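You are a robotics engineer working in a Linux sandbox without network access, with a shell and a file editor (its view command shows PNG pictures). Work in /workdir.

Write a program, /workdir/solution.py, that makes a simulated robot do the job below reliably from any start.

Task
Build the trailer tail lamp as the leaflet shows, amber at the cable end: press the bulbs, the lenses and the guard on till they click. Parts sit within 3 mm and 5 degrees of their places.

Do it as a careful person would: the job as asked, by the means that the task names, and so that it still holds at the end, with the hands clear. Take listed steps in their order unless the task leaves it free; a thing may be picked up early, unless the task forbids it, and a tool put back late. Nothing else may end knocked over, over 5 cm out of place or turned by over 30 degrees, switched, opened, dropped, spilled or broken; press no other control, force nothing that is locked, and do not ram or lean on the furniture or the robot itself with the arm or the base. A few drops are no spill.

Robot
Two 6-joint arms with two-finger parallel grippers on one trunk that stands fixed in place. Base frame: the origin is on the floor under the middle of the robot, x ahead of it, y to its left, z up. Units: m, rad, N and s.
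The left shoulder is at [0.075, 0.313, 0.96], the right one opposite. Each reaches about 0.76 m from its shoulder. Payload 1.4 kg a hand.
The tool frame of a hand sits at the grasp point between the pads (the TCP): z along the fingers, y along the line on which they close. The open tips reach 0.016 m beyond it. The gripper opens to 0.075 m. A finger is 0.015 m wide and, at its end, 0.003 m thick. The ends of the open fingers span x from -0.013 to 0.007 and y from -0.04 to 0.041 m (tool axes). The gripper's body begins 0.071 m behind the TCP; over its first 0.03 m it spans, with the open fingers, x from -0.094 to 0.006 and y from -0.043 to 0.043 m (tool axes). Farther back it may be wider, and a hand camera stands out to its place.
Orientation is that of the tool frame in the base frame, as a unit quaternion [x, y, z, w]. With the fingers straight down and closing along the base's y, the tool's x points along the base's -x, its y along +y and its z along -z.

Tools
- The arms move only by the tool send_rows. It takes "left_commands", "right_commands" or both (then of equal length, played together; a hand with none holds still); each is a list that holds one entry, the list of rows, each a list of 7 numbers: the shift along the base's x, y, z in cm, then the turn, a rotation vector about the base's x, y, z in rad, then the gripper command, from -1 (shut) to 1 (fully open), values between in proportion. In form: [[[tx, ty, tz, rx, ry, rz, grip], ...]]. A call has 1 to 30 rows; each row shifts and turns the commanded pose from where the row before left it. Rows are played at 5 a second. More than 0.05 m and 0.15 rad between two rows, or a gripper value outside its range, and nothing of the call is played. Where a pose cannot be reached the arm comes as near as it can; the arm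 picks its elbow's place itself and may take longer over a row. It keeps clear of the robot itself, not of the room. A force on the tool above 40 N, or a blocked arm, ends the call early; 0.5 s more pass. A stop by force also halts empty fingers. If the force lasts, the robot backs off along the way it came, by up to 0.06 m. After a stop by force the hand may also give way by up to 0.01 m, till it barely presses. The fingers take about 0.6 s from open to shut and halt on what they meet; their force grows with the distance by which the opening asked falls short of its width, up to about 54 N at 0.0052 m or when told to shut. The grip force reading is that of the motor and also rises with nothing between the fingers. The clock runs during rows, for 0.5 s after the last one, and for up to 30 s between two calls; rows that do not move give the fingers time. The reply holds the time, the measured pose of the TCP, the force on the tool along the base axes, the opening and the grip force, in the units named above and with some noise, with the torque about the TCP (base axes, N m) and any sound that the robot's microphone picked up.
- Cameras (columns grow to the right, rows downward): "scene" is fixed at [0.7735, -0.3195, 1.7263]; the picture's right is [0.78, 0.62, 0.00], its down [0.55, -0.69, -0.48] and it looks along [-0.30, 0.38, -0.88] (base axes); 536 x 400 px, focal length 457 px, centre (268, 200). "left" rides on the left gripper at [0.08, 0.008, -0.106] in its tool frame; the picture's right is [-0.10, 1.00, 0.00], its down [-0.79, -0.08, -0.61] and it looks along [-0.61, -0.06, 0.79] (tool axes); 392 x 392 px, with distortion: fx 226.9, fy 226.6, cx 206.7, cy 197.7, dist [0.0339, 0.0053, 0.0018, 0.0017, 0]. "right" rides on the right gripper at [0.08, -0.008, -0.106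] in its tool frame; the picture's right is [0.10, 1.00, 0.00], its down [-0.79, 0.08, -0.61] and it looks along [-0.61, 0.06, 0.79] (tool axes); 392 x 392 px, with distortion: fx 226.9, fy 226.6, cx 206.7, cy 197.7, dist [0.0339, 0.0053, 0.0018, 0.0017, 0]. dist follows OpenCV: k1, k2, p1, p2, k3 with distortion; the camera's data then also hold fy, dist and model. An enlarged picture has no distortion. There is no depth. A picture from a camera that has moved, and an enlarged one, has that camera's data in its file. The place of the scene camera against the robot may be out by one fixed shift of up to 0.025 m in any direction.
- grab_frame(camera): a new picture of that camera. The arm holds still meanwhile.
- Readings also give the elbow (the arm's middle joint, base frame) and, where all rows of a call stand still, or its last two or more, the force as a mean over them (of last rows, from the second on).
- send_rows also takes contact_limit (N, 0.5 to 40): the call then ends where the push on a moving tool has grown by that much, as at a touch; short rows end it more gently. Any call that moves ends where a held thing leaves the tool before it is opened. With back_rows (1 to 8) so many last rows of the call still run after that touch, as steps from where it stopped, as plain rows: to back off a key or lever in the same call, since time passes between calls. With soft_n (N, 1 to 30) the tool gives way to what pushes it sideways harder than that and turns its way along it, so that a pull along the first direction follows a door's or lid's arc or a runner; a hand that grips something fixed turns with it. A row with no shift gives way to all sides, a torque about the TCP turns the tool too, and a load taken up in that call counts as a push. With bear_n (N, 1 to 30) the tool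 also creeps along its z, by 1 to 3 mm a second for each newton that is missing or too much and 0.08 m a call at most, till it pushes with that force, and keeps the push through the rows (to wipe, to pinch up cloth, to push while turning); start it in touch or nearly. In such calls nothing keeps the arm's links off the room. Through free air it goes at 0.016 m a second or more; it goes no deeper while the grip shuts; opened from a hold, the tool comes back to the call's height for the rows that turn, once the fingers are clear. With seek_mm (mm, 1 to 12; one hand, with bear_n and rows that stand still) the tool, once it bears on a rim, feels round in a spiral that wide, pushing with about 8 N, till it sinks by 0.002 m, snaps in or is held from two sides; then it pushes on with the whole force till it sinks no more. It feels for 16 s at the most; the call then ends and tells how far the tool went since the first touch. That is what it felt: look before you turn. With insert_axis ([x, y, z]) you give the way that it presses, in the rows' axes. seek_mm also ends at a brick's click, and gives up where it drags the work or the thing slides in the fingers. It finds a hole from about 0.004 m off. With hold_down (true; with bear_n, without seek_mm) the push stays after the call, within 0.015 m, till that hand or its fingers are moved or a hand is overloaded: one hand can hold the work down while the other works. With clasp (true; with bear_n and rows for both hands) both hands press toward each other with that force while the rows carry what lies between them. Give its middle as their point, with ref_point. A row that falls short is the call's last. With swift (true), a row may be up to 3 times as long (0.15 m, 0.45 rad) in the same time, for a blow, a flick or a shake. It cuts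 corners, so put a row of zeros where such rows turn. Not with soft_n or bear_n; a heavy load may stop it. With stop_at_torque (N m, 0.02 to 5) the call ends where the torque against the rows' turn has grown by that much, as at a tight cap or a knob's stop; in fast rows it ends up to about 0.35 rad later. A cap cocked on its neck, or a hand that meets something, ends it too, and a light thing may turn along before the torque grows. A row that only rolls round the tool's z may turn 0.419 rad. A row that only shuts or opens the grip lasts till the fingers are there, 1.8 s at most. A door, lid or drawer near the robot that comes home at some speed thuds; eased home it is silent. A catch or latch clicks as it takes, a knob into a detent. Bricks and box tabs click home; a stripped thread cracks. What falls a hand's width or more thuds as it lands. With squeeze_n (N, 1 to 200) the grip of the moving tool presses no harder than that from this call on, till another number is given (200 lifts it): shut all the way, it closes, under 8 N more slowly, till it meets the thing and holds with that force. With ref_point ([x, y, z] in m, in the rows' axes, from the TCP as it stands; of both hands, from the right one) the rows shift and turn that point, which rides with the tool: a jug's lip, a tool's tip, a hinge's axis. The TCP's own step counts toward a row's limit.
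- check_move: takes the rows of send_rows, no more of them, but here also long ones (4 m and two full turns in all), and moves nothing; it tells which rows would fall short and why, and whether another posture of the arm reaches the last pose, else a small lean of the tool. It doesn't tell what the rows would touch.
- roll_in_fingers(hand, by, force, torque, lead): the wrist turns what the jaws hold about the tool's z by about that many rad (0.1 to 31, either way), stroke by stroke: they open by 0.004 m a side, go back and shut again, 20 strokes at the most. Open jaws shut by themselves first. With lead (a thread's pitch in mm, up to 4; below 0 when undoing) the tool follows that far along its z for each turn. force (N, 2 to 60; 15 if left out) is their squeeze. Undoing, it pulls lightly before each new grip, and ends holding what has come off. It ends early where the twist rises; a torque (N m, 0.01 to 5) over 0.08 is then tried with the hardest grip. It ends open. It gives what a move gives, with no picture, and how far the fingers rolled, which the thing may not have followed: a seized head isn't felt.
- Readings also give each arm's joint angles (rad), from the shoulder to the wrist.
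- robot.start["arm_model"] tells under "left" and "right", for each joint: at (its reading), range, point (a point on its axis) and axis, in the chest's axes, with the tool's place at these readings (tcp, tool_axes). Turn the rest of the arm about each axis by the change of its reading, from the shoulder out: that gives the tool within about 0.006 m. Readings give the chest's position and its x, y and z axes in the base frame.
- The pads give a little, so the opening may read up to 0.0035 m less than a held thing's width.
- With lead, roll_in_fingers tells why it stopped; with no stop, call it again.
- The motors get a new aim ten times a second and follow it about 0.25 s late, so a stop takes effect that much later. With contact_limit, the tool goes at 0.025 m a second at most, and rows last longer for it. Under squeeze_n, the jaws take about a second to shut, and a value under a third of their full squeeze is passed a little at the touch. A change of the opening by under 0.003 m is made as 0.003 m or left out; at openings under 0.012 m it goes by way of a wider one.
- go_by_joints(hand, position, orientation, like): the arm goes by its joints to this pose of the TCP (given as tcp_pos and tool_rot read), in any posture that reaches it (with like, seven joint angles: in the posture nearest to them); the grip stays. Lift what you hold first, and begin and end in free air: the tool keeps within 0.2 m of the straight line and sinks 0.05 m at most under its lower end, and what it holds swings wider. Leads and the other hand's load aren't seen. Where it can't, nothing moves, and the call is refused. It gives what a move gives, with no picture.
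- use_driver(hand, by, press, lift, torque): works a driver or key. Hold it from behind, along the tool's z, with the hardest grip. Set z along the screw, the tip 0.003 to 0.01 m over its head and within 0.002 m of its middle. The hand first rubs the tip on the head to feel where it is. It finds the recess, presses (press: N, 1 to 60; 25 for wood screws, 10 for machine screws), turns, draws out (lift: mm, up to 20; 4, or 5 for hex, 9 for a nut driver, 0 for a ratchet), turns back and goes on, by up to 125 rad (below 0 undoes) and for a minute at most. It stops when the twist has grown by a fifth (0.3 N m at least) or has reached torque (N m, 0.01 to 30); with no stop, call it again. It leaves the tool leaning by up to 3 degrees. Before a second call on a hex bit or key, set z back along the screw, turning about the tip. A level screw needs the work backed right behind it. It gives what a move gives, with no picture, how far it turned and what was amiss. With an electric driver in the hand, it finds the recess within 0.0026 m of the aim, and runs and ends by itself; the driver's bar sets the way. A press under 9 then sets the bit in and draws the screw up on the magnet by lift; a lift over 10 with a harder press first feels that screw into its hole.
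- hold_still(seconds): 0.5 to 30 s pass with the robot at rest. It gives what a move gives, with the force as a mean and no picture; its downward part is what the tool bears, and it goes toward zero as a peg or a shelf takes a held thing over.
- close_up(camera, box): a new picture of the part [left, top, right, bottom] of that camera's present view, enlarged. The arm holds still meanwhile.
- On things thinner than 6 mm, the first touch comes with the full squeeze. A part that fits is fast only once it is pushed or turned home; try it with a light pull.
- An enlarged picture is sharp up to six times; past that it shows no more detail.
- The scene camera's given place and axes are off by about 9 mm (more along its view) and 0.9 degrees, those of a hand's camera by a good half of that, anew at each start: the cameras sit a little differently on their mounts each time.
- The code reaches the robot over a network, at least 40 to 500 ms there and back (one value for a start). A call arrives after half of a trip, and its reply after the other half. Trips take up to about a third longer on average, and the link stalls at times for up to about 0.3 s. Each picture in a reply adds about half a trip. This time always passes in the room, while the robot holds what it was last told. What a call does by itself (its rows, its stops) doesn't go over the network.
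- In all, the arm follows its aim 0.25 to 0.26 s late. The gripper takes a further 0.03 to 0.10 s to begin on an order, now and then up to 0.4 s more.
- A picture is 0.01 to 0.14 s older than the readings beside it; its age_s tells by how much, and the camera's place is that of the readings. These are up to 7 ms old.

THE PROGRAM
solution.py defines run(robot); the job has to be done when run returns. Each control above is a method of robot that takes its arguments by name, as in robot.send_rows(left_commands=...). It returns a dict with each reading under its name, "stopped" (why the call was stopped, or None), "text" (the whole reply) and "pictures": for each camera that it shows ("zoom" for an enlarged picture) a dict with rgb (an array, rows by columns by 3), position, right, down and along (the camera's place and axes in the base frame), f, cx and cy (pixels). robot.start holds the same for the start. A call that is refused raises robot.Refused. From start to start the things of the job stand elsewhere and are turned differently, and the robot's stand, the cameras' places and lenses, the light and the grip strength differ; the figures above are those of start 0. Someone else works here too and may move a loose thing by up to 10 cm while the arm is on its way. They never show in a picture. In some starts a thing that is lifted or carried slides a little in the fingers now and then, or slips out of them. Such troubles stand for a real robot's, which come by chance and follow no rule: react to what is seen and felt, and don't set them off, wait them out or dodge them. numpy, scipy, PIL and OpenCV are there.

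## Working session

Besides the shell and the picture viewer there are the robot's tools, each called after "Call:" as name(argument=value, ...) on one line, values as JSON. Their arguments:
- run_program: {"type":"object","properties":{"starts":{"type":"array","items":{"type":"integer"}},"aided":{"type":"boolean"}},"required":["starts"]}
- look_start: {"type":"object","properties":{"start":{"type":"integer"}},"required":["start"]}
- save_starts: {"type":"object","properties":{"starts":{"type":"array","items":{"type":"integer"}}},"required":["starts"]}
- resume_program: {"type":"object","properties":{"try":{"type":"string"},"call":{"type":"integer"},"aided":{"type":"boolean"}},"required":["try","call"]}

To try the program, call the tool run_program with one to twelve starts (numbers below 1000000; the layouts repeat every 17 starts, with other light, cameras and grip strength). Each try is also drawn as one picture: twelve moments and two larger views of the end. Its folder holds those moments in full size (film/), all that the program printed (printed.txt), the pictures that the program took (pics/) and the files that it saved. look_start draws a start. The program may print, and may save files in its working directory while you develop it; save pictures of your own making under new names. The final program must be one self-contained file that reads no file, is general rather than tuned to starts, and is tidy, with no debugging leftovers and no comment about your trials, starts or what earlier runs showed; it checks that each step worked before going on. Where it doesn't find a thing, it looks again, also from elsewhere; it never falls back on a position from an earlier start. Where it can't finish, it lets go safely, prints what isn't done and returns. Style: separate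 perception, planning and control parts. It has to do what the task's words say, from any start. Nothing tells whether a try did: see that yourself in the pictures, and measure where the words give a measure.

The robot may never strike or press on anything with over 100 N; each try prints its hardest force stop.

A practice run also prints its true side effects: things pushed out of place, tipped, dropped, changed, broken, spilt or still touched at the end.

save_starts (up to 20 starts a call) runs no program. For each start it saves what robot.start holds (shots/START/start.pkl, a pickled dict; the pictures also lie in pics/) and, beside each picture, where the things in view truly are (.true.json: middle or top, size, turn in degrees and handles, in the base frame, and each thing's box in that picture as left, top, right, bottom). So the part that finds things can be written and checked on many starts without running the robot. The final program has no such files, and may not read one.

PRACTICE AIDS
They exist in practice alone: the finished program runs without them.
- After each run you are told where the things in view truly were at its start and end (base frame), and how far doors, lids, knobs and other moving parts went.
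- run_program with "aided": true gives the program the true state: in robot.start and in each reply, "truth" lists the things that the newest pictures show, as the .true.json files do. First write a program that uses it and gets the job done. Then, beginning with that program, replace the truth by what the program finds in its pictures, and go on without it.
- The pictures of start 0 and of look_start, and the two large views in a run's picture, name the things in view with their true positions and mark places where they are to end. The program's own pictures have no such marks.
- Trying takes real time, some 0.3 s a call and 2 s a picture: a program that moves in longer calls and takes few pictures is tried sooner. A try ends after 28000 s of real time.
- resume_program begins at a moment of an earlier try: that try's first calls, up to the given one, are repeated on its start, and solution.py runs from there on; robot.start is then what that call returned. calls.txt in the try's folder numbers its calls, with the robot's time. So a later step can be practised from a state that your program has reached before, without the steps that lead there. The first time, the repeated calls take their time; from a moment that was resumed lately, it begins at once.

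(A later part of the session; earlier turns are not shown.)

```bash
cd /workdir && cat src/p3c_parts.py src/p3d_bench.py
```

```text
def lying(height, tilt, count):
    """The poses of a round part on its side, with its origin at this height."""
    return tuple(pose(rot_z(circle(count)) @ rot_y(-tilt), UP * height))


class Reflector(Shape):
    """Its origin is in the middle of its foot."""
    name, middle, size = "reflector", (0, 0, 0.011), 0.026
    RADIUS, HEIGHT = 0.023, 0.022
    least_quality = 0.52
    solids = [Solid.round([(RADIUS, 0), (RADIUS, HEIGHT)])]
    plans = [Plan.spot(RADIUS, 0.016, METAL)]
    falls = (pose(rot_y(np.pi), UP * HEIGHT), *lying(RADIUS, np.pi / 2, 24))

    def outline(self, eye):
        hole, rim, foot = ring(0.0114, 0.001, 24), ring(self.RADIUS, self.HEIGHT, 48), ring(self.RADIUS, 0, 32)
        if eye[2] < 0:
            return np.r_[foot, hole, facing(rim, eye)]
        if eye[2] < self.HEIGHT + 0.003:
            return np.r_[facing(foot, eye), facing(rim, eye)]
        through = hole[:, :3] + (eye - hole[:, :3]) * self.HEIGHT / eye[2]
        return np.r_[rim, ring(0.0211, self.HEIGHT, 48), facing(foot, eye), hole[np.hypot(*through.T[:2]) < 0.02]]


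class Lens(Shape):
    """Its origin is in the middle of its foot."""
    name, middle, size = "lens", (0, 0, 0.023), 0.036
    RADIUS, HEIGHT = 0.028, 0.046
    PROFILE = [(0.028, 0), (0.028, 0.0296), (0.0269, 0.0344), (0.0238, 0.0402), (0.0179, 0.046)]
    solids = [Solid.round(PROFILE)]
    plans = [Plan.spot(0.03, 0.024, colour) for colour in (ORANGE, PAPER)]
    falls = (pose(rot_y(np.pi), UP * HEIGHT), *lying(RADIUS, np.pi / 2, 24))

    def outline(self, eye):
        end = ring(*self.PROFILE[-1], 32) if eye[2] > self.HEIGHT else facing(ring(*self.PROFILE[0], 32), eye)
        return np.r_[silhouette(self.PROFILE, eye, 0.002), end]


class Bulb(Shape):
    """Its origin is in the middle of its globe; z runs from the cap to the crown."""
    name, middle, size = "bulb", (0, 0, 0), 0.029
    RADIUS, FOOT, NECK, LEAN = 0.012, -0.028, -0.0108, np.radians(79)
    CAP = [(0.0035, FOOT), (0.00725, -0.0249), (0.00725, NECK)]
    GLOBE = [(0.00725, NECK), (0.0114, -0.0032), (0.012, 0.001), (0.0112, 0.0063), (0.008, 0.0103), (0.004, 0.012)]
    height_doubt, least_quality, feet = 0.0005, 0.62, ((0, 0, FOOT),)
    solids = [Solid.round(CAP), Solid.round(GLOBE)]
    plans = [Plan.spot(0.012, 0.021, colour) for colour in (ORANGE, PAPER)]
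    rests = (pose(at=UP * (Block.HOLE_FLOOR - FOOT)), *lying(RADIUS, LEAN, 24))

    def outline(self, eye):
        globe, cap = silhouette(self.GLOBE, eye, 0.001), silhouette(self.CAP, eye, 0.0008)
        cap = np.r_[cap[cap[:, 2] < self.NECK - 0.001], facing(ring(*self.CAP[-1], 32), eye, 0.3)]
        return np.r_[unhidden(globe[globe[:, 2] > self.NECK + 0.001], self.solids[:1], eye),
                     unhidden(cap, self.solids[1:], eye)]


class Guard(Shape):
    """Its origin is on the bench under its middle; x runs along it."""
    name, middle, size = "guard", (0, 0, 0.057), 0.16
    HEIGHT, END = 0.062, 0.146
    feet = ((-END, 0, 0), (END, 0, 0))
    yaws, guesses, least_quality = circle(120)[:60], 4, 0.66
    solids = ([Solid.box((x - 0.0025, x + 0.0025), (-0.022, 0.022), (0, 0.062)) for x in (-0.146, 0.146)]
              + [Solid.box((-0.146, 0.146), (s * 0.019, s * 0.022), (0.052, 0.062)) for s in (-1, 1)]
              + [Solid.box((x - 0.003, x + 0.003), (-0.019, 0.019), (0.052, 0.062)) for x in (-0.068, 0, 0.068)])
    plans = [Plan((0.16, 0.036), HEIGHT - 0.003, 0.0025,
                  [((-0.146, 0.146), (y - 0.002, y + 0.002), METAL) for y in (-0.0205, 0.0205)]
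                  + [((x - 0.003, x + 0.003), (-0.022, 0.022), METAL) for x in (-0.146, -0.068, 0, 0.068, 0.146)])]

    def outline(self, eye):
        top = self.HEIGHT - 0.0003
        edges = [line((-0.143, y, top), (0.143, y, top), 36) for y in (-0.022, -0.019, 0.019, 0.022)]
        edges += [line((x + dx, -0.019, top), (x + dx, 0.019, top), 8) for x in (-0.068, 0, 0.068) for dx in (-0.003, 0.003)]
        for x in (-self.END, self.END):
            near = x + 0.0025 * np.sign(eye[0] - x)
            edges += [line((x + dx, -0.022, top), (x + dx, 0.022, top), 8) for dx in (-0.0025, 0.0025)]
            edges += [line((near, y, 0), (near, y, 0.052), 6) for y in (-0.022, 0.022)]
            edges.append(line((near, -0.022, 0), (near, 0.022, 0), 6))
        return unhidden(np.concatenate(edges), self.solids, eye)


HOUSING, BLOCK, LEAFLET = Housing(), Block(), Leaflet()
REFLECTOR, LENS, BULB, GUARD = Reflector(), Lens(), Bulb(), Guard()



# ======================================================================================================
# Perception, 3: finding the things on the bench
# ======================================================================================================

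# How many there are of each kind and colour; each kind is sought before those that it may hide.
STOCK = {(LEAFLET, ""): 1, (GUARD, ""): 1, (LENS, "amber"): 1, (LENS, "red"): 2, (LENS, "clear"): 1,
         (REFLECTOR, ""): 4, (BLOCK, ""): 1, (BULB, "amber"): 1, (BULB, "clear"): 3}
SEARCH_GRID = np.array([*itertools.product(np.arange(0.18, 0.83, 0.04), np.arange(-0.76, 0.77, 0.04), [BENCH_Z + 0.02])])


@dataclass(eq=False)
class Thing:
    shape: Shape
    pose: np.ndarray
    colour: str = ""
    quality: float = 0.0    # of the best fit so far
    detail: float = 0.0     # pixels per metre in the picture that gave its pose

    @property
    def middle(self):
        return apply(self.pose, self.shape.middle)

    @property
    def solids(self):
        return [solid.placed(self.pose) for solid in self.shape.solids]


def paint_at(view, points):
    """The median logarithms of red, green and blue at these points."""
    pixels = np.clip(np.round(view.project(points)).astype(int), 0, view.size - 1)
    return np.median(np.log(view.rgb[pixels[:, 1], pixels[:, 0]] + 20.0), axis=0)


def colour_of(view, shape, m):
    if shape not in (LENS, BULB):
        return ""
    red, green, blue = paint_at(view, apply(m, shape.middle + 0.55 * shape.RADIUS * CORNERS))
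    return "clear" if red - blue < 0.9 else "red" if green - blue < 0.35 * (red - blue) else "amber"


def find_housing(view, centre, radius):
    """The housing's best fit within radius of centre. Its blue cable tells which way round it lies."""
    def tried(m):
        fit = best_fit(view, HOUSING, m @ pose(rot_z(np.linspace(-0.06, 0.06, 5))), 0.015, [0.03, 0.03, 0.02, 0.05, 0.05, 0.1])
        cable = apply(fit.pose, HOUSING.CABLE)
        red, _, blue = paint_at(view, cable)
        fit.quality += 0.2 * (blue - red > 0.3 and view.shows(cable).all())
        return fit

    guesses = match_plan(view, HOUSING.plans[0], centre, radius, HOUSING.yaws, 5)
    fits = [tried(guess @ rest) for guess in guesses for rest in HOUSING.rests]
    if fits:
        best = max(fits, key=lambda fit: fit.quality)
        fits += [tried(best.pose @ pose(at=(x - HOUSING.WELLS[1], 0, 0))) for x in HOUSING.WELLS[:3]]
    return max((fit for fit in fits if fit.quality > HOUSING.least_quality), key=lambda fit: fit.quality, default=None)


def at_rest(shape, m):
    """The nearest pose in which a shape can lie still on the bench, unless it lies on something else."""
    rest = min(shape.rests + shape.falls, key=lambda rest: abs(rest[2, 2] - m[2, 2]))
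    if m[2, 3] > BENCH_Z + rest[2, 3] + 0.012:
        return m
    axis = unit(m[:3, 2] * (1, 1, 0)) * np.hypot(*rest[:2, 2]) + UP * rest[2, 2]
    return pose(turn_between(m[:3, 2], axis) @ m[:3, :3], (*m[:2, 3], BENCH_Z + rest[2, 3]))


class Bench:
    """What is known of the things on the bench."""

    def __init__(self):
        self.housing = None
        self.loose = []     # also the leaflet and the block
        self.fitted = []    # parts on the housing, each with its pose in the housing's frame
        self.lost = []      # parts that are no longer where they were last known to be
        self.ground = []    # points at which things have been seen to lie
        self.looks = np.zeros(len(SEARCH_GRID))     # how often each place has been searched

    def stock(self, shape, colour=None):
        return [thing for thing in self.loose if thing.shape is shape and colour in (None, thing.colour)]

    def wanted(self, shape, colour):
        return STOCK.get((shape, colour), 0) - sum((p.shape, p.colour) == (shape, colour) for p, _ in self.fitted)

    def missing(self):
        return [kind for kind in STOCK if len(self.stock(*kind)) < self.wanted(*kind)]

    def things(self, but=()):
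        return [thing for thing in [self.housing, *self.loose, *(part for part, _ in self.fitted)] if thing not in but]

    def solids(self, but=()):
        return [solid for thing in self.things(but) for solid in thing.solids]

    def move_housing(self, m):
        self.housing = Thing(HOUSING, on_bench(*m[:2, 3], heading(m[:3, 0])))
        for part, seat in self.fitted:
            part.pose = self.housing.pose @ seat

    def lose(self, part):
        self.loose = [thing for thing in self.loose if thing is not part and (thing.shape, part.shape) != (BLOCK, BULB)]
        self.lost.append(part)
        self.looks[:] = 0

    def search(self, view, centre, radius, robot_solids):
        """Takes in what a view shows, within radius of centre, of the kinds that are missing."""
        for shape in dict.fromkeys(shape for shape, _ in self.missing()):
            if shape is BULB and not self.stock(BLOCK):
                continue
            solids = robot_solids + self.solids(but=self.stock(shape))
            for plan in shape.plans:
                for guess in match_plan(view, plan, centre, radius, shape.yaws, shape.guesses, solids):
                    self.try_guess(view, shape, self.rests_at(view, shape, guess, plan.height), solids)
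        near = np.linalg.norm(SEARCH_GRID - centre, axis=1) < radius
        self.looks += near & view.shows(SEARCH_GRID, robot_solids + self.solids(), border=50)

    def rests_at(self, view, shape, guess, height):
        """The poses in which a shape may lie where its plan was matched."""
        if len(shape.yaws) > 1:
            return guess @ pose(rot_z(np.linspace(-0.02, 0.02, 9) / shape.size))
        poses = guess @ np.array(shape.rests + shape.falls * any(part.shape is shape for part in self.lost))
        middles = apply(poses, shape.middle)
        pixel = view.project(guess[:3, 3] + UP * height)
        poses = shifted(poses, np.array([view.at_height(pixel, z) for z in middles[:, 2]]) - middles)
        if shape is BULB:
            x, y, _ = apply(inverse(self.stock(BLOCK)[0].pose), poses[0, :3, 3])
            return poses[:1] if np.hypot(np.subtract(Block.HOLES, x), y).min() < 0.009 else poses[1:]
        return poses

    def try_guess(self, view, shape, starts, solids):
        fit = best_fit(view, shape, starts, 0.01 + 0.08 * shape.size, [0.02, 0.02, shape.height_doubt, 0.02, 0.02, 0.3], solids)
        found = Thing(shape, at_rest(shape, fit.pose), colour_of(view, shape, fit.pose), fit.quality)
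        found.detail = view.scale(found.middle) * unit(view.eye - found.middle)[2]
        if fit.quality < shape.least_quality:
            return
        sight = unit(found.middle - view.eye)
        for known in self.stock(shape):
            if np.linalg.norm(np.cross(known.middle - found.middle, sight)) < 0.7 * shape.size:
                if found.detail * found.quality ** 2 > known.detail * known.quality ** 2:
                    self.loose[self.loose.index(known)] = found
                return
        self.loose.append(found)
        self.ground.append(found.pose[:2, 3])
        rivals = self.stock(shape, found.colour)
        if len(rivals) > self.wanted(shape, found.colour):
            self.loose.remove(min(rivals, key=lambda thing: thing.quality))
```

```bash
cd /workdir && cat src/p4a_room.py src/p4b_planner.py
```

```text
# ======================================================================================================
# Planning, 1: room for the hand
# ======================================================================================================

TALLEST_PART = 0.062
RISE = 0.055    # the hand comes and goes straight up and down by this much, and looks from there


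class Relief:
    """The height of whatever stands on the bench, on a grid."""
    STEP, CORNER, CELLS = 0.002, np.array([0.0, -1.0]), np.array([550, 1000])

    def __init__(self, solids):
        self.maps = {0: np.full(self.CELLS[::-1], BENCH_Z, np.float32)}
        for solid in solids:
            cells = self.cells(solid.points)
            low, high = cells.min(0), cells.max(0) + 1
            covered = cv2.fillConvexPoly(np.zeros((high - low)[::-1], np.uint8), cv2.convexHull(cells - low), 1)
            rows, columns = np.nonzero(covered)
            places = (np.c_[columns, rows] + low) * self.STEP + self.CORNER
            roof = solid.planes[solid.planes[:, 2] > 0.05]
            top = (-(places @ roof[:, :2].T + roof[:, 3]) / roof[:, 2]).min(1)
            np.maximum.at(self.maps[0], (rows + low[1], columns + low[0]), top)

    def cells(self, points):
        return np.clip((points[..., :2] - self.CORNER) / self.STEP + 0.5, 0, self.CELLS - 1).astype(np.int32)

    def headroom(self, points, margin):
        """How far the lowest of each set of points is above all that stands within margin of it."""
        steps = round(margin / self.STEP)
        if steps not in self.maps:
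            square = cv2.dilate(self.maps[0], np.ones((3, 3), np.uint8), iterations=(steps + 1) // 2)
            self.maps[steps] = cv2.dilate(square, cv2.getStructuringElement(cv2.MORPH_CROSS, (3, 3)), iterations=steps // 2)
        cells = self.cells(points)
        return (points[..., 2] - self.maps[steps][cells[..., 1], cells[..., 0]]).min(-1)


def finger_points(width, depths):
    """Points on the edges of both fingers, in the tool frame, for each of a stack of openings."""
    z, back, thick = FINGER[::-1].T
    half = np.asarray(width)[..., None, None] / 2
    edges = np.array([(x, side * y, depth, side) for depth in depths for side in (-1, 1)
                      for x in np.linspace(np.interp(depth, z, back), FINGER_FRONT, 3)
                      for y in (-0.005 if depth > 0 else 0, np.interp(depth, z, thick))])
    return edges[:, :3] + half * edges[:, 3:] * (0, 1, 0)


def finger_ends(tcp, width):
    return apply(tcp, finger_points(width, (0.016, 0.008, 0, -0.01, -0.02, -0.03)))


BODY_POINTS = np.array([*itertools.product(np.linspace(-0.098, 0.007, 5), np.linspace(-0.047, 0.047, 4), [-0.064]),
                        *PALM.points, (0.03, 0, -0.116), (0.055, 0, -0.116),
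                        *((x, y, z) for x, z in ((0.091, -0.1), (0.107, -0.12), (0.087, -0.135)) for y in (-0.021, 0, 0.021))])


def hand_body(tcp, width):
    return np.concatenate([apply(tcp, BODY_POINTS), apply(tcp, finger_points(width, (-0.041, -0.054)))], -2)


def arm_headroom(relief, model, q, margin):
    """The headroom of the forearm and of the wrist's motors, taken as balls."""
    joints, axes, _ = skeleton(model.side, q + model.offsets(q))
    balls = np.stack([joints[..., 2:4, :].mean(-2), joints[..., 3, :], joints[..., 4, :],
                      joints[..., 4, :] - 0.07 * axes[..., 4, :]], -2)
    return relief.headroom(apply(model.foot, balls), 0.044 + margin) - 0.048


def trunk_room(model, q, width):
    """How much more than needed the hand is off the robot's trunk: as the robot reckons it, and truly."""
    rooms = []
    for tcp, needed in ((forward(model.side, q), 0.026), (forward(model.side, q + model.offsets(q)), 0.01)):
        points = np.concatenate([hand_body(tcp, width), apply(tcp, finger_points(width, (0.016, -0.01)))], -2)
        rooms += [solid.distance(points).min(-1) - needed for solid in TRUNK]
    return np.min(rooms, axis=0)


def lifted(model, tcp, height):
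    """The pose this high on the way up from a working pose. Close to the trunk, that way bends away from it."""
    slant = np.interp((inverse(model.foot) @ tcp)[..., 0, 3], (0.205, 0.23), (0.8, 0))
    return shifted(tcp, np.multiply.outer(height, UP) + np.multiply.outer(slant * np.maximum(0, height - 0.012), (1, 0, 0)))


def working_cost(relief, model, tcp, width):
    """How awkward each of a stack of working poses is; infinite if the hand does not fit or reach."""
    midway = lifted(model, tcp, 0.025)
    q, raised = model.joints(tcp), model.joints(lifted(model, tcp, RISE))
    room = np.minimum(joint_room(q), joint_room(raised) + 0.02)
    swerve = np.abs((midway - tcp)[:, 0, 3] * tcp[:, 0, 1])
    cost = np.where((room > 0.04) & (swerve < 0.006), 2 * np.maximum(0, 1 - room / 0.35) ** 2 + 200 * swerve, np.inf)
    left = np.nonzero(cost < np.inf)[0]
    ends, body = finger_ends(tcp[left], width[left]), hand_body(tcp[left], width[left])
    tightness, clear = np.full(len(left), np.inf), np.arange(len(left))
    for margin, price in ((0.002, 2.5), (0.004, 1.0), (0.006, 0.4), (0.01, 0.0)):
        clear = clear[(relief.headroom(ends[clear], margin) > 0.002) & (relief.headroom(body[clear], 2 * margin) > 1.5 * margin)]
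        tightness[clear] = price
    cost[left] += tightness
    left = left[tightness < np.inf]
    room = np.min([*(trunk_room(model, each, width[left]) for each in (q[left], model.joints(midway[left]), raised[left])),
                   arm_headroom(relief, model, q[left], 0.012) - 0.005], axis=0)
    fits = (room > 0) & (relief.headroom(finger_ends(midway[left], width[left]), 0.002) > 0.002)
    cost[left] += np.where(fits, np.maximum(0, 1 - room / 0.015), np.inf)
    return cost


def travel_room(relief, model, q, width, load, margin=0.02):
    """The headroom at each of a stack of postures: over the relief, and also over any part that it may lack."""
    tcp = model.tcp(q)
    points = np.concatenate([hand_body(tcp, width), apply(tcp, np.r_[finger_points(width, (0.016, -0.01)), load])], -2)
    room = np.minimum(relief.headroom(points, margin), arm_headroom(relief, model, q, margin))
    return room, np.minimum(room, points[..., 2].min(-1) - BENCH_Z - TALLEST_PART)


def joint_distance(a, b):
    return np.abs((a - b) * (1.6, 1.4, 1.2, 1, 1, 0.8)).max(-1)


def ladder(model, q, width):
    """Postures that lead away from q: straight up as far as that goes, then drawn in. Also how many are straight."""
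    raised = model.joints(lifted(model, model.tcp(q), np.arange(0.02, 0.15, 0.02)))
    fine = (joint_room(raised) > 0.015) & (trunk_room(model, np.nan_to_num(raised), width) > 0)
    rungs = np.r_[[q], raised[np.cumprod(fine) > 0]]
    drawn_in = np.r_[q[0], PARKED[model.side][1:]]
    return np.r_[rungs, np.linspace(rungs[-1], drawn_in, 4)[1:]], len(rungs)


def route(relief, model, start, goal, width, load):
    """Joint waypoints from start to goal that keep well above the relief; None if there are none.

    load: the points of what is held, in the tool frame.
    """
    def price(a, b):
        q = np.moveaxis(np.linspace(*np.broadcast_arrays(a, b), 20), 0, -2)
        room, safe_room = np.min(travel_room(relief, model, q, width, load), axis=-1)
        tightest = np.minimum(room, trunk_room(model, q, width).min(-1))
        return joint_distance(a, b) + 150 * np.maximum(0, 0.025 - safe_room) + 2000 * np.maximum(0, -tightest)

    ladders = []
    for end in (start, goal):
        rungs, straight = ladder(model, end, width)
        steps = np.r_[joint_distance(rungs[:straight - 1], rungs[1:straight]), price(rungs[straight - 1:-1], rungs[straight:])]
        ladders.append((rungs, np.r_[0, np.cumsum(steps)]))
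    (up, up_price), (down, down_price) = ladders
    total = up_price[:, None] + price(up[:, None], down[None]) + down_price
    i, j = np.unravel_index(total.argmin(), total.shape)
    return [*up[1:i + 1], *down[j::-1]] if total[i, j] < 25 else None


def viewpoints(relief, model, point, distances):
    """Postures from which the hand's camera has a point in the free part of its picture."""
    rots = hand_rot(circle(24)[:, None], np.linspace(-0.4, 0.8, 7)).reshape(-1, 3, 3)
    eyes = point - np.multiply.outer(distances, turned(rots @ model.mount[:3, :3], unit(np.array([0, -0.35, 1]))))
    q = model.joints(pose(rots, eyes - turned(rots, model.mount[:3, 3]))).reshape(-1, 6)
    q = q[joint_room(q) > 0.1]
    return q[(travel_room(relief, model, q, FULL_OPENING, NO_LOAD, 0.04)[1] > 0.04) & (trunk_room(model, q, FULL_OPENING) > 0.015)]


def clearness(camera, points, solids):
    """How well a hand's camera sees each point, from 0 to 1. The hand itself fills the lower part of its picture."""
    x, y, z = apply(inverse(camera), points).T
    inside = np.clip(np.min([0.75 * z - np.abs(x), 0.78 * z + y, -0.08 * z - y], axis=0) / 0.03, 0, 1)
    for solid in solids:
        inside[solid.hides(points, camera[:3, 3])] = 0
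    return inside * np.minimum(1, 0.36 * (camera[2, 3] - points[:, 2]) / (x * x + y * y + z * z)) ** 2



# ======================================================================================================
# Planning, 2: how each part is held, and how it gets to its seat
# ======================================================================================================

@dataclass(frozen=True, eq=False)
class Hold:
    tcp: np.ndarray     # in the part's frame
    width: float        # of the part between the pads
    opening: float      # of the jaws, as they come and go
    cost: float = 0.0


def hold(span, height, tilt, along, depth, cost=0.0, lean=np.eye(3)):
    """The hold in which the part's axis, at this height, lies at (along, 0, depth) in the tool frame."""
    tcp = pose(lean @ hand_rot(0, np.radians(tilt)), UP * height) @ pose(at=(-along, 0, -depth))
    return Hold(tcp, *span, cost + min(0.6, 0.2 * ((tilt - 15) / 30) ** 2))


def tip_middle(tilt):
    """Where across the pads to take a thing, so that a leaning hand's lower corner does not reach far below it."""
    return np.interp(tilt, (-30, 0, 30), (-0.007, -0.002, 0.002))


def presses(top, lean=np.eye(3)):
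    return [hold((0, 0), top, tilt, 0.005 if tilt < 10 else 0.0065, 0.016, 0.015 * tilt, lean) for tilt in (8, 18, 30, 42)]


def around_cap(globe_hold, slack):
    """A hold on a bulb's globe, widened and centred so that the fingers also pass by its cap."""
    cap = np.concatenate([ring(np.interp(z, *np.transpose(Bulb.CAP)[::-1]), z, 16)[:, :3]
                          for z in np.linspace(Bulb.FOOT, Bulb.NECK, 12)])
    x, y, z = apply(inverse(globe_hold.tcp), cap).T
    beside = (z < FINGER[0, 0]) & (x < FINGER_FRONT) & (x > np.interp(-z, -FINGER[:, 0], FINGER[:, 1]))
    low, high = y[beside].min(initial=-Bulb.RADIUS), y[beside].max(initial=Bulb.RADIUS)
    return Hold(globe_hold.tcp @ pose(at=(0, (low + high) / 2, 0)), high - low, high - low + slack,
                globe_hold.cost + min(1.5, 150 * (high - low - 2 * Bulb.RADIUS)))


def bulb_holds():
    """Holds on the globe. The steep ones take a lying bulb at one lean of the hand and stand it up at the other."""
    holds = [hold((0.024, 0.034), 0, tilt, -0.004 if tilt > 0 else 0, 0.011, 0.03 * abs(skew), rot_x(np.radians(skew)))
             for tilt in (-35, -31, -27, -12, 0, 15, 30, 45, 50, 55, 62) for skew in (-22, -11, 0, 11, 22)]
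    return [each for each in holds if around_cap(each, 0).width < 0.028]


def lying_bulb_holds():
    """Holds for a bulb that lies in a tight place: askew or from end to end, at the pads' edge, with little slack."""
    for tilt, along in itertools.product((-30, -20, -10, 5, 25, 45), (-0.008, -0.003, 0.003)):
        sine, cosine = np.sin(np.radians(tilt)), np.cos(np.radians(tilt))
        depth = FINGER[0, 0] - (0.0085 - max((FINGER_FRONT - along) * sine, (FINGER[0, 1] - along) * sine)) / cosine
        for azimuth, (slack, price) in itertools.product(circle(32), ((0.01, 0), (0.006, 0.8))) if depth < 0.0135 else ():
            cost = price + 0.5 * (along != -0.003) + 1.7 * abs(np.sin(azimuth))
            yield around_cap(hold((0, 0), 0, tilt, along, depth, cost, rot_y(Bulb.LEAN) @ rot_z(azimuth)), slack)


ACROSS = rot_z(np.pi / 2)
TILTS = (-35, -28, -20, -10, 0, 12, 22, 32, 42, 50, 56)
SIDEWAYS = (-150, -135, -120, -90, -65, 65, 90, 120, 135, 150, 180)
# The guard is taken by its middle crossbar, with the fingers midway between its rails.
GUARD_HOLDS = ((-10, -0.0066, 0.0105), (0, -0.006, 0.0095), (10, -0.004, 0.011), (20, -0.0024, 0.012),
               (30, -0.001, 0.012), (40, 0.001, 0.0115), (50, 0.0033, 0.01), (58, 0.0045, 0.0078))
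# A lens at the end of the arm's reach is taken by the very tips, short of its middle.
FAR_LENS_HOLDS = ((0.036, 59, -0.004, 0.008, 0.5), (0.041, 61, -0.005, 0.01, 1), (0.0475, 64, -0.0065, 0.013, 2),
                  (0.0475, 64, -0.008, 0.0165, 3), (0.0475, 64, -0.0095, 0.02, 4), (0.0475, 64, -0.011, 0.023, 5))


@dataclass(frozen=True, eq=False)
class Method:
    """How a kind of part is fitted. Heights are those of its origin in the housing's frame."""
    seat: float
    release: float      # where it is let go
    entry: float        # where it is lined up, just clear of its seat's rim
    squeeze: float
    holds: list
    spare_holds: list   # only good for laying it down elsewhere
    presses: list       # the shut fingers on its top
    turns: np.ndarray   # about its own axis, that make no difference


METHODS = {
    REFLECTOR: Method(0.018, 0.029, 0.039, 20, [hold((0.046, 0.059), 0.017, tilt, tip_middle(tilt), 0.01) for tilt in TILTS],
                      [hold((0.046, 0.059), 0.011, tilt, -0.002, 0.01) for tilt in SIDEWAYS], [], circle(72)),
    BULB: Method(0.046, 0.054, 0.065, 15, bulb_holds(), list(lying_bulb_holds()), presses(Bulb.RADIUS), circle(72)),
    LENS: Method(0.022, 0.025, 0.045, 25, [hold((0.056, 0.07), 0.026, tilt, tip_middle(tilt) / 2, 0.007) for tilt in TILTS],
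                 [hold((0.056, 0.07), 0.02, tilt, -0.002, 0.007) for tilt in SIDEWAYS]
                 + [hold((0.054, 0.07), *far) for far in FAR_LENS_HOLDS], presses(Lens.HEIGHT), circle(72)),
    GUARD: Method(0.018, 0.02, 0.038, 40, [hold((0.006, 0.024), 0.057, *place, lean=ACROSS) for place in GUARD_HOLDS],
                  [], presses(Guard.HEIGHT, ACROSS), circle(2))}


@dataclass
class Move:
    """A way for one arm to meet a part: the part's pose, turned about its own axis to suit, and the hold."""
    cost: float
    side: str
    part: np.ndarray
    hold: Hold

    @property
    def tcp(self):
        return self.part @ self.hold.tcp


class Planner:
    RELAY = 2.5     # the cost of setting a part down and taking it anew

    def __init__(self, bench, models):
        self.bench, self.models = bench, models
        self.failures = []      # hand poses that did not work

    def relief(self, but=()):
        return Relief(self.bench.solids(but) + ([] if self.bench.stock(LEAFLET) else self.leaflet_room()))

    def behind_housing(self):
        """The housing's frame, turned so that y runs away from the robot."""
        housing = self.bench.housing.pose
        return housing @ pose(rot_z(0 if housing[:2, 1] @ housing[:2, 3] > 0 else np.pi))

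    def leaflet_room(self):
        """The places behind the housing in which the leaflet may stand, for as long as it has not been seen."""
        places = self.behind_housing() @ pose(at=[(x, y, 0) for x in (-0.2, 0, 0.2) for y in (0.15, 0.25)])
        seen = np.reshape([thing.middle for thing in self.bench.loose], (-1, 3))
        return [LEAFLET.solids[0].placed(m) for m in places if (LEAFLET.solids[0].distance(apply(inverse(m), seen)) > 0.04).all()]

    def options(self, side, relief, method, holds, poses):
        """For each pose of a part (all lying alike) and each hold: the least cost, and the part's pose turned to suit."""
        turns = pose(rot_z(method.turns))
        grips = turns @ np.array([each.tcp for each in holds])[:, None]
        widths = np.array([each.opening for each in holds])
        first = poses[0] @ grips
        lowest = apply(first, finger_points(widths[:, None], (0.016,)))[..., 2].min(-1)
        h, t = np.nonzero((lowest > BENCH_Z + 0.002) & (first[..., 2, 2] < -0.3) & (np.abs(first[..., 2, 1]) < 0.45))
        table = np.full((len(poses), *grips.shape[:2]), np.inf)
        for row, m in zip(table, poses):
            tcp = m @ grips[h, t]
            row[h, t] = working_cost(relief, self.models[side], tcp, widths[h]) + 2 * np.abs(tcp[:, 2, 1])
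            for failed_side, failed in self.failures:
                distance, angle = gap(tcp, failed)
                row[h, t] += (failed_side == side) * (distance < 0.04) * np.maximum(0, 1.2 - 2 * angle)
        unready = 0.0 if self.models[side].ready else 0.6
        return table.min(2) + unready, poses[:, None] @ turns[table.argmin(2)]

    def transfers(self, relief, method, poses, seat):
        """For each arm, pose of the part and hold: the cost of taking it and putting it straight on its seat."""
        costs = {}
        for side in SIDES:
            put = self.options(side, relief, method, method.holds, seat[None])[0][0]
            useful = np.nonzero(put < np.inf)[0]
            costs[side] = np.full((len(poses), len(put)), np.inf)
            if len(useful):
                holds = [method.holds[k] for k in useful]
                costs[side][:, useful] = (self.options(side, relief, method, holds, poses)[0]
                                          + put[useful] + [each.cost for each in holds])
        return costs

    def free_spots(self, relief, count=14):
        """Free places among the things, spread evenly, from the one nearest to the housing on."""
        centre = self.bench.housing.pose[:3, 3]
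        hull = ConvexHull([centre[:2], *self.bench.ground], qhull_options="QJ").equations
        points = centre + np.array([*itertools.product(*[np.arange(-0.45, 0.45, 0.02)] * 2, [0.0])])
        points = points[((points[:, :2] @ hull[:, :2].T + hull[:, 2]).max(1) < -0.01)
                        & (relief.headroom(points[:, None], 0.06) > -0.001)]
        away = np.linalg.norm(points - centre, axis=1)
        spots = []
        while len(points) and len(spots) < count:
            spots.append(points[away.argmin()])
            apart = np.linalg.norm(points - spots[-1], axis=1) > 0.08
            points, away = points[apart], away[apart]
        return spots

    def relays(self, relief, part, seat):
        """Ways to lay a part down, as stacks of poses that lie alike, each with the cost of going on to its seat."""
        method, spots = METHODS[part.shape], self.free_spots(relief)
        if part.shape is BULB:
            ways = [BULB.rests[1::2]]
        else:
            ways = [part.shape.rests] + ([part.shape.falls[1::3]] if part.pose[2, 2] < -0.5 else [])
        for rests in ways if spots else []:
            poses = (pose(at=spots)[:, None] @ np.array(rests)).reshape(-1, 4, 4)
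            onward = np.min([costs.min(1) for costs in self.transfers(relief, method, poses, seat).values()], axis=0)
            onward += self.RELAY + 2 * gap(poses, seat)[0]
            if (onward < np.inf).any():
                yield poses[onward < np.inf], onward[onward < np.inf]

    def fetch(self, parts, seat):
        """The part that is easiest to bring to a seat, and the move that takes it; None if there is none."""
        method, choices = METHODS[parts[0].shape], []
        reliefs = [self.relief(but=[part]) for part in parts]
        for part, relief in zip(parts, reliefs):
            for side, costs in self.transfers(relief, method, part.pose[None], seat).items():
                choices.append((costs.min(), part, relief, side, method.holds[costs.argmin()]))
        if min(choice[0] for choice in choices) > self.RELAY + 2:
            relays = list(self.relays(self.relief(), parts[0], seat))
            for (part, relief), side in itertools.product(zip(parts, reliefs), SIDES):
                holds = method.holds + method.spare_holds
                take = self.options(side, relief, method, holds, part.pose[None])[0][0] + [each.cost for each in holds]
                easiest = [k for k in np.argsort(take)[:8] if take[k] < np.inf]
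                holds = [holds[k] for k in easiest]
                for poses, onward in relays if holds else []:
                    costs = (self.options(side, relief, method, holds, poses)[0] + onward[:, None]).min(0) + take[easiest]
                    choices.append((costs.min(), part, relief, side, holds[costs.argmin()]))
        cost, part, relief, side, chosen = min(choices, key=lambda choice: choice[0])
        if cost == np.inf:
            return None
        turned_part = self.options(side, relief, method, [chosen], part.pose[None])[1][0, 0]
        return part, Move(cost, side, turned_part, chosen)

    def put(self, side, part, held, seat):
        """The move that puts a held part on its seat."""
        method = METHODS[part.shape]
        costs, poses = self.options(side, self.relief(), method, [held], seat[None])
        return Move(costs[0, 0], side, poses[0, 0], held)

    def lay_down(self, side, part, held, seat):
        """The move that lays a held part where it is best taken anew; None if there is none."""
        method, relief, moves = METHODS[part.shape], self.relief(), []
        for poses, onward in self.relays(relief, part, seat):
            costs, turned_poses = self.options(side, relief, method, [held], poses)
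            costs = costs[:, 0] + onward
            moves.append(Move(costs.min(), side, turned_poses[costs.argmin(), 0], held))
        return min((move for move in moves if move.cost < np.inf), key=lambda move: move.cost, default=None)

    def press(self, part):
        """The move that sets shut fingers on a part's top; None if there is none."""
        method, relief, moves = METHODS[part.shape], self.relief(but=[part]), []
        for side in SIDES:
            costs, poses = self.options(side, relief, method, method.presses, part.pose[None])
            moves += [Move(cost + each.cost, side, m, each) for cost, m, each in zip(costs[0], poses[0], method.presses)]
        return min((move for move in moves if move.cost < np.inf), key=lambda move: move.cost, default=None)

    def chances(self, shape):
        """How likely a missing thing is at each point of the search grid."""
        bench = self.bench
        hints, spread = [thing.middle for thing in bench.lost if thing.shape is shape], 0.08
        if shape is LEAFLET:
            hints = [apply(self.behind_housing(), (0, 0.25, 0))]
        elif not hints:
            hints = [thing.middle for thing in bench.stock(BLOCK if shape is BULB else shape)] or [bench.housing.middle]
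            spread = 0.08 if shape in (BULB, BLOCK) else 0.25
        distance = np.linalg.norm(SEARCH_GRID[:, None] - hints, axis=2).mean(1)
        free = Relief(bench.solids()).headroom(SEARCH_GRID[:, None], 0.01) > -0.06
        return free * np.exp(-distance / spread) * 0.15 ** bench.looks

    def viewpoint(self, points, weights, sides=SIDES, used=()):
        """The arm and the posture that see most of some weighted points, unlike the camera places already used.

        Also the middle of what is looked at. None if there is no such posture.
        """
        near = np.linalg.norm(points[:, None] - points, axis=2) < 0.11
        near = near[(near @ weights).argmax()]
        middle, relief, choices = np.average(points[near], 0, weights[near]), self.relief(), []
        for side in sides:
            model = self.models[side]
            for q in viewpoints(relief, model, middle, np.array([0.26, 0.32, 0.38, 0.45])):
                camera = model.camera(q)
                worth = weights @ clearness(camera, points, [solid.placed(model.foot) for solid in TRUNK[:1]])
                worth *= 0.5 ** sum(np.linalg.norm(camera[:3, 3] - eye) < 0.1 for eye in used)
                choices.append((worth * (1 if model.ready else 0.6), side, q))
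        return (*max(choices, key=lambda choice: choice[0])[1:], middle) if choices else None

    def sighting_postures(self, side, start, count):
        """Postures, as unlike as can be, from which the housing is seen; in the order of a short tour from start."""
        relief, model = self.relief(), self.models[side]
        points = apply(self.bench.housing.pose, [(x, 0, 0.03) for x in (-0.07, 0, 0.07)])
        pool = np.concatenate([viewpoints(relief, model, point, np.array([0.2, 0.24, 0.28])) for point in points])
        chosen = [start]
        for _ in range(min(count, len(pool))):
            apart = np.linalg.norm((pool[:, None] - chosen) * (1.5, 1.2, 1, 1, 1, 0.7), axis=2).min(1)
            chosen.append(pool[apart.argmax()])
        tour = [chosen.pop(0)]
        while chosen:
            tour.append(chosen.pop(np.linalg.norm(np.array(chosen) - tour[-1], axis=1).argmin()))
        return tour[1:]
```

```bash
cd /workdir && cat src/p5a_arm.py src/p5b_scout.py
```

```text
# ======================================================================================================
# Control, 1: one arm
# ======================================================================================================

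class Setback(Exception):
    """A step did not work; it may be tried again."""


@dataclass
class Load:
    part: Thing
    hold: Hold          # as the planner takes it to be
    tcp: np.ndarray     # in the part's frame, as last seen
    firm: bool          # whether the hold is good enough to fit the part


def mosaic(robot, camera, count):
    """A camera's whole view, put together from count x count enlarged parts."""
    size = np.array(robot.start["pictures"][camera]["rgb"].shape[1::-1])
    tile = size / count + 2
    corners = [np.array(cell) / (count - 1) * (size - tile) for cell in itertools.product(range(count), repeat=2)]
    boxes = [[int(round(v)) for v in (*corner, *corner + tile)] for corner in corners]
    return stitch([robot.close_up(camera=camera, box=box)["pictures"]["zoom"] for box in boxes])


class Arm:
    """Moves one arm to true poses, closing the loop on its readings, and takes its pictures."""
    # The joints come to rest where expected only if each has just moved one way, against its friction and its play.
    RUN_UP = 0.026      # the way down that does this for the joints that bear the weight
    SWAY = np.array([0.02, 0, 0, 0, 0.03, 0.03])     # the turns that do it for the others

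    def __init__(self, robot, side):
        self.robot, self.side = robot, side
        self.lag = np.zeros(6)      # how far the joints stay short of their command on the way down
        self.load, self.grip, self.clicks = None, 1.0, 0
        self.read(robot.start)
        self.command = forward(side, self.q)
        self.model = ArmModel(side, inverse(self.command) @ given_pose(robot.start["pictures"][side]))

    def read(self, reply):
        """Takes in a reply's readings; the joint angles are refined by the finer reading of the TCP."""
        azimuth, shoulder, _, elbow, pitch, yaw, roll = reply[self.side + "_joint angles"]
        mirror = -1 if self.side == "left" else 1
        q = np.array([mirror * azimuth, shoulder, elbow, pitch, -mirror * (np.pi / 2 - yaw), mirror * roll])
        points, axes, tcp = skeleton(self.side, q)
        jacobian = np.r_[np.cross(axes, tcp[:3, 3] - points).T / 0.0001, axes.T / 0.0008, np.eye(6) / 0.0007]
        turn = Rotation.from_quat(reply[self.side + "_tool_rot"]).as_matrix() @ tcp[:3, :3].T
        error = np.r_[(reply[self.side + "_tcp_pos"] - tcp[:3, 3]) / 0.0001, rot_log(turn) / 0.0008, np.zeros(6)]
        self.q, self.width = q + np.linalg.lstsq(jacobian, error, rcond=None)[0], reply[self.side + "_width"]
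        self.force = np.array(reply[self.side + "_contact_force"])
        self.clicks += any(word in str(reply.get("heard")) for word in ("snap", "click"))

    @property
    def tcp(self):
        return self.model.tcp(self.q)

    @property
    def load_points(self):
        if self.load is None:
            return NO_LOAD
        return apply(inverse(self.load.tcp), np.concatenate([solid.points for solid in self.load.part.shape.solids]))

    def send(self, poses, **options):
        """Plays commanded poses, given in the frame of the readings."""
        rows, last = [], self.command
        for m in poses:
            shift, turn = m[:3, 3] - last[:3, 3], rot_log(m[:3, :3] @ last[:3, :3].T)
            parts = int(max(np.linalg.norm(shift) / 0.045, np.linalg.norm(turn) / 0.14)) + 1
            row = [float(v) for v in (*shift * 100 / parts, *turn / parts, self.grip)]
            rows += [(row, blend(last, m, (k + 1) / parts)) for k in range(parts)]
            last = m
        for first in range(0, len(rows), 30):
            batch = rows[first:first + 30]
            reply = self.robot.send_rows(**{self.side + "_commands": [[row for row, _ in batch]]}, **options)
            self.read(reply)
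            if reply["stopped"] or "out of reach" in reply["text"]:
                self.command = forward(self.side, self.q)
                raise Setback(f"the {self.side} arm was stopped: {reply['stopped'] or 'out of reach'}")
            self.command = batch[-1][1]

    def drive(self, postures):
        """Goes through postures, a row for each, and gives the arm time to come to rest."""
        if not np.isfinite(postures).all():
            raise Setback(f"the {self.side} arm does not reach that far")
        poses = forward(self.side, np.clip(postures, JOINT_LOW + 0.002, JOINT_HIGH - 0.002))
        self.send([*poses, *[poses[-1]] * 3])

    def follow(self, waypoints):
        """Goes through joint waypoints, easing in and out."""
        corners = np.array([self.q, *waypoints])
        lengths = np.r_[0, np.cumsum(joint_distance(corners[1:], corners[:-1]) + 1e-6)]
        t = np.linspace(0, 1, int(lengths[-1] / 0.1) + 3)[1:]
        marks = lengths[-1] * (0.5 * t + 0.25 * (1 - np.cos(np.pi * t)))
        path = np.array([np.interp(marks, lengths, joint) for joint in corners.T]).T
        self.drive(np.r_[path + np.outer(1 - t, self.lag) + np.outer(t, self.SWAY),
                         corners[-1] + np.outer((1, 0.7, 0.4, 0.15, 0), self.SWAY)])
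        self.lag = np.clip(corners[-1] - self.q, -0.06, 0.06)

    def glide(self, tcp, *heights, step=0.004):
        """Goes from height to height on the way up from a working pose."""
        marks = [np.linspace(a, b, int(abs(b - a) / step) + 2)[1:] for a, b in zip(heights, heights[1:])]
        self.drive(self.model.joints(lifted(self.model, tcp, np.concatenate([heights[:1], *marks]))) + self.lag)

    def miss(self, tcp, points):
        """How far points that ride with the hand are from where they would be at this pose: sideways, and above."""
        errors = apply(self.tcp, points) - apply(tcp, points)
        return np.hypot(*errors.T[:2]).max(), errors[:, 2].mean()

    def settle(self, tcp, height, points, tolerance):
        """Comes down to a height above a working pose, again and again, till the points are in their places."""
        goal = lifted(self.model, tcp, height)
        way = self.model.joints(lifted(self.model, tcp, height + self.RUN_UP * np.r_[0.5, 1, np.linspace(1, 0, 8)]))
        sway = np.where(way[1] - way[-1] < -0.005, -self.SWAY, self.SWAY)
        way += np.outer((0.5, 1, 1, 0.75, 0.5, 0.25, 0, 0, 0, 0), sway)
        for attempt, gain in enumerate((1.0, 0.7, 0.6, 0.5, 0.5, 0.5, 0.5, 0.5, 0.5, 0.5)):
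            self.drive(way + self.lag)
            sideways, above = self.miss(goal, points)
            if max(sideways, abs(above) / 3) < tolerance * max(1, attempt / 3):
                return
            self.lag = np.clip(self.lag - gain * (self.q - way[-1]), -0.1, 0.1)
        raise Setback(f"the {self.side} hand does not come to rest where it should")

    def lower(self, tcp, start, end, points):
        """Goes down from one height to another, and on till the points are truly there or something bears them."""
        self.glide(tcp, start, end, step=0.003)
        depth = end
        for _ in range(3):
            above = self.miss(tcp, points)[1] - end
            if above < 0.001 or depth < end - 0.008:
                break
            self.glide(tcp, depth, depth - min(above, 0.005), step=0.002)
            depth -= min(above, 0.005)
        return self.miss(lifted(self.model, tcp, end), points)

    def relax(self):
        """Takes the command back to where the arm is."""
        self.drive([self.q + self.lag])

    def open(self, width):
        self.grip = float(np.clip(2 * width / FULL_OPENING - 1, -1, 1))
        self.send([self.command])

    def shut(self, squeeze):
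        self.grip = -1.0
        self.send([self.command], squeeze_n=squeeze)

    def as_view(self, picture):
        blinds = [solid.placed(inverse(self.model.mount)) for solid in hand_solids(self.width)]
        return View(picture, self.model, self.q, blinds)

    def view(self):
        return self.as_view(self.robot.grab_frame(camera=self.side)["pictures"][self.side])

    def fine_view(self):
        return self.as_view(mosaic(self.robot, self.side, 2))

    def close_view(self, centre, radius):
        """An enlarged picture that holds a ball about centre."""
        whole = self.as_view(self.robot.start["pictures"][self.side])
        half = np.clip(radius * whole.scale(centre), whole.size[1] / 12, whole.size[1] / 2)
        middle = np.clip(whole.project(centre), half, whole.size - half)
        box = [int(round(v)) for v in (*middle - half, *middle + half)]
        return self.as_view(self.robot.close_up(camera=self.side, box=box)["pictures"]["zoom"])


# ======================================================================================================
# Control, 2: getting about, and looking
# ======================================================================================================

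class Scout:
    """Takes one arm at a time about the bench, and keeps track of what stands where."""
    MOST_LOOKS = 12

    def __init__(self, robot):
        self.robot, self.bench = robot, Bench()
        self.arms = {side: Arm(robot, side) for side in SIDES}
        self.planner = Planner(self.bench, {side: arm.model for side, arm in self.arms.items()})

    def travel(self, arm, goal):
        """Takes an arm to a posture, with the other one parked."""
        for other in self.arms.values():
            if other is not arm:
                self.park(other)
        self.move(arm, goal)

    def park(self, arm):
        if joint_distance(arm.q, PARKED[arm.side]) > 0.15:
            self.move(arm, PARKED[arm.side])

    def move(self, arm, goal):
        waypoints = [goal]
        if self.bench.housing:
            waypoints = route(self.planner.relief(), arm.model, arm.q, goal, arm.width, arm.load_points)
        if waypoints is None:
            raise Setback(f"there is no free way for the {arm.side} arm")
        arm.follow(waypoints)

    def robot_solids(self, but=None):
        foot = (but or self.arms["left"]).model.foot
        return [solid.placed(foot) for solid in TRUNK] + [solid for arm in self.arms.values() if arm is not but
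                                                          for solid in arm_solids(arm.model, arm.q)]

    def survey(self):
        """Finds the housing, and whatever else the scene camera shows."""
        for arm in self.arms.values():
            self.park(arm)
        view = View(mosaic(self.robot, "scene", 3))
        fit = find_housing(view, (0.45, 0), 0.55)
        if fit is None:
            return self.sweep_for_housing()
        self.bench.move_housing(fit.pose)
        view.locate(self.bench.housing.pose @ inverse(fit.pose) @ view.pose)
        self.bench.search(view, self.bench.housing.middle, 0.62, self.robot_solids())

    def sweep_for_housing(self):
        """Looks for the housing with each hand in turn, high above the bench."""
        for azimuth, arm in itertools.product((0.0, -0.6, 0.6), self.arms.values()):
            self.travel(arm, np.r_[azimuth, PARKED[arm.side][1:]])
            fit = find_housing(arm.fine_view(), ARM_FOOT[arm.side] + rot_z(azimuth) @ (0.4, 0, 0), 0.35)
            if fit:
                return self.bench.move_housing(fit.pose)
        raise Setback("the housing was not found")

    def overlook_housing(self, arm):
        """Finds the housing anew, from high above it: the view and the fit."""
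        housing, used = self.bench.housing, []
        points = apply(housing.pose, [(x, 0, 0.02) for x in np.linspace(-0.2, 0.16, 7)])
        for _ in range(3):
            choice = self.planner.viewpoint(points, np.array([1, 1, 1, 2, 1, 1, 1]), [arm.side], used)
            if choice:
                self.travel(arm, choice[1])
                view = arm.fine_view()
                fit = find_housing(view, housing.middle, 0.2)
                if fit:
                    return view, fit
                used.append(view.eye)
        raise Setback(f"the {arm.side} hand does not see the housing")

    def calibrate(self, arm):
        """Learns where an arm's hand and camera truly are, from pictures of the housing."""
        model, bench = arm.model, self.bench
        others = [other.model for other in self.arms.values() if other is not arm]
        model.forget()
        model.share_trunk(others[0])
        view, fit = self.overlook_housing(arm)
        if gap(fit.pose, bench.housing.pose)[0] > 0.07:
            bench.move_housing(fit.pose)
        housing = bench.housing.pose
        model.learn(view.q, housing, view.from_world @ fit.pose, fit.covariance)
        for q in self.planner.sighting_postures(arm.side, arm.q, 10):
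            self.travel(arm, q)
            view = arm.view()
            fit = best_fit(view, HOUSING, housing @ pose(rot_z(np.linspace(-0.08, 0.08, 5))), 0.03,
                           [0.02] * 3 + [0.08] * 3, bench.solids(but=[bench.housing]))
            if fit.support > 0.5:
                model.learn(view.q, housing, view.from_world @ fit.pose, fit.covariance)
        if model.agreeing() < 7:
            raise Setback(f"the {arm.side} hand's pictures of the housing disagree")
        model.ready = True
        if not others[0].ready:
            others[0].share_trunk(model)

    def hunt(self, shapes):
        """Looks about with the hands' cameras till nothing of these shapes is missing, or there is no more hope."""
        used = []
        for count in range(self.MOST_LOOKS):
            missing = [shape for shape, _ in self.bench.missing() if shape in shapes and (shape is not LEAFLET or count < 3)]
            if not missing:
                break
            chances = self.planner.chances(missing[0])
            choice = self.planner.viewpoint(SEARCH_GRID, chances, used=used)
            if choice:
                side, q, middle = choice
                arm = self.arms[side]
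                if not arm.model.ready:
                    self.calibrate(arm)
                self.travel(arm, q)
                view = arm.fine_view()
                self.bench.search(view, middle, 0.35, self.robot_solids(but=arm))
                used.append(view.eye)
            self.bench.looks += 0.5 * (chances > 0.5 * chances.max())

    def look_at_housing(self, arm):
        """The housing's pose as this hand sees it from where it is; None if it had to go and find it anew."""
        bench = self.bench
        solids = bench.solids(but=[bench.housing])
        if arm.load:
            solids += Thing(arm.load.part.shape, arm.tcp @ inverse(arm.load.tcp)).solids
        fit = best_fit(arm.view(), HOUSING, [bench.housing.pose], 0.012, [0.005] * 3 + [0.02] * 3, solids)
        found = fit.support > 0.45
        bench.move_housing(fit.pose if found else self.overlook_housing(arm)[1].pose)
        return fit.pose if found else None

    def look_at(self, arm, part, reach=0.018):
        """A part's pose and colour as this hand sees them, near where it is known to be; None if it is not there."""
        view = arm.close_view(part.middle, 1.2 * part.shape.size + reach)
        swing = 0.08 if part.shape is GUARD else 0.6 * np.hypot(*part.pose[:2, 2])
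        starts = pose(rot_z(np.unique(np.linspace(-swing, swing, 7))) @ part.pose[:3, :3], part.pose[:3, 3])
        fit = best_fit(view, part.shape, starts, reach, [0.008, 0.008, 0.004, 0.01, 0.01, 0.1],
                       self.bench.solids(but=[part]), 0.0007)
        if fit.support < 0.55:
            return None
        return Thing(part.shape, fit.pose, colour_of(view, part.shape, fit.pose))

    def look_in_hand(self, arm):
        """Measures how the load sits between the fingers."""
        load, tcp = arm.load, arm.tcp
        shape, expected = load.part.shape, inverse(load.tcp)
        view = arm.close_view(apply(tcp @ expected, shape.middle), 1.2 * shape.size + 0.008)
        starts = tcp @ pose(rot_y(np.linspace(-0.3, 0.3, 5))) @ expected
        fit = best_fit(view, shape, starts, 0.008, [0.003] * 3 + [0.06] * 3, finest=0.0007)
        if fit.support > 0.55:
            load.tcp = inverse(fit.pose) @ tcp
        if np.greater(gap(load.tcp, load.hold.tcp), (0.005, 0.15)).any():
            load.hold = Hold(load.tcp, load.hold.width, load.hold.opening)
```

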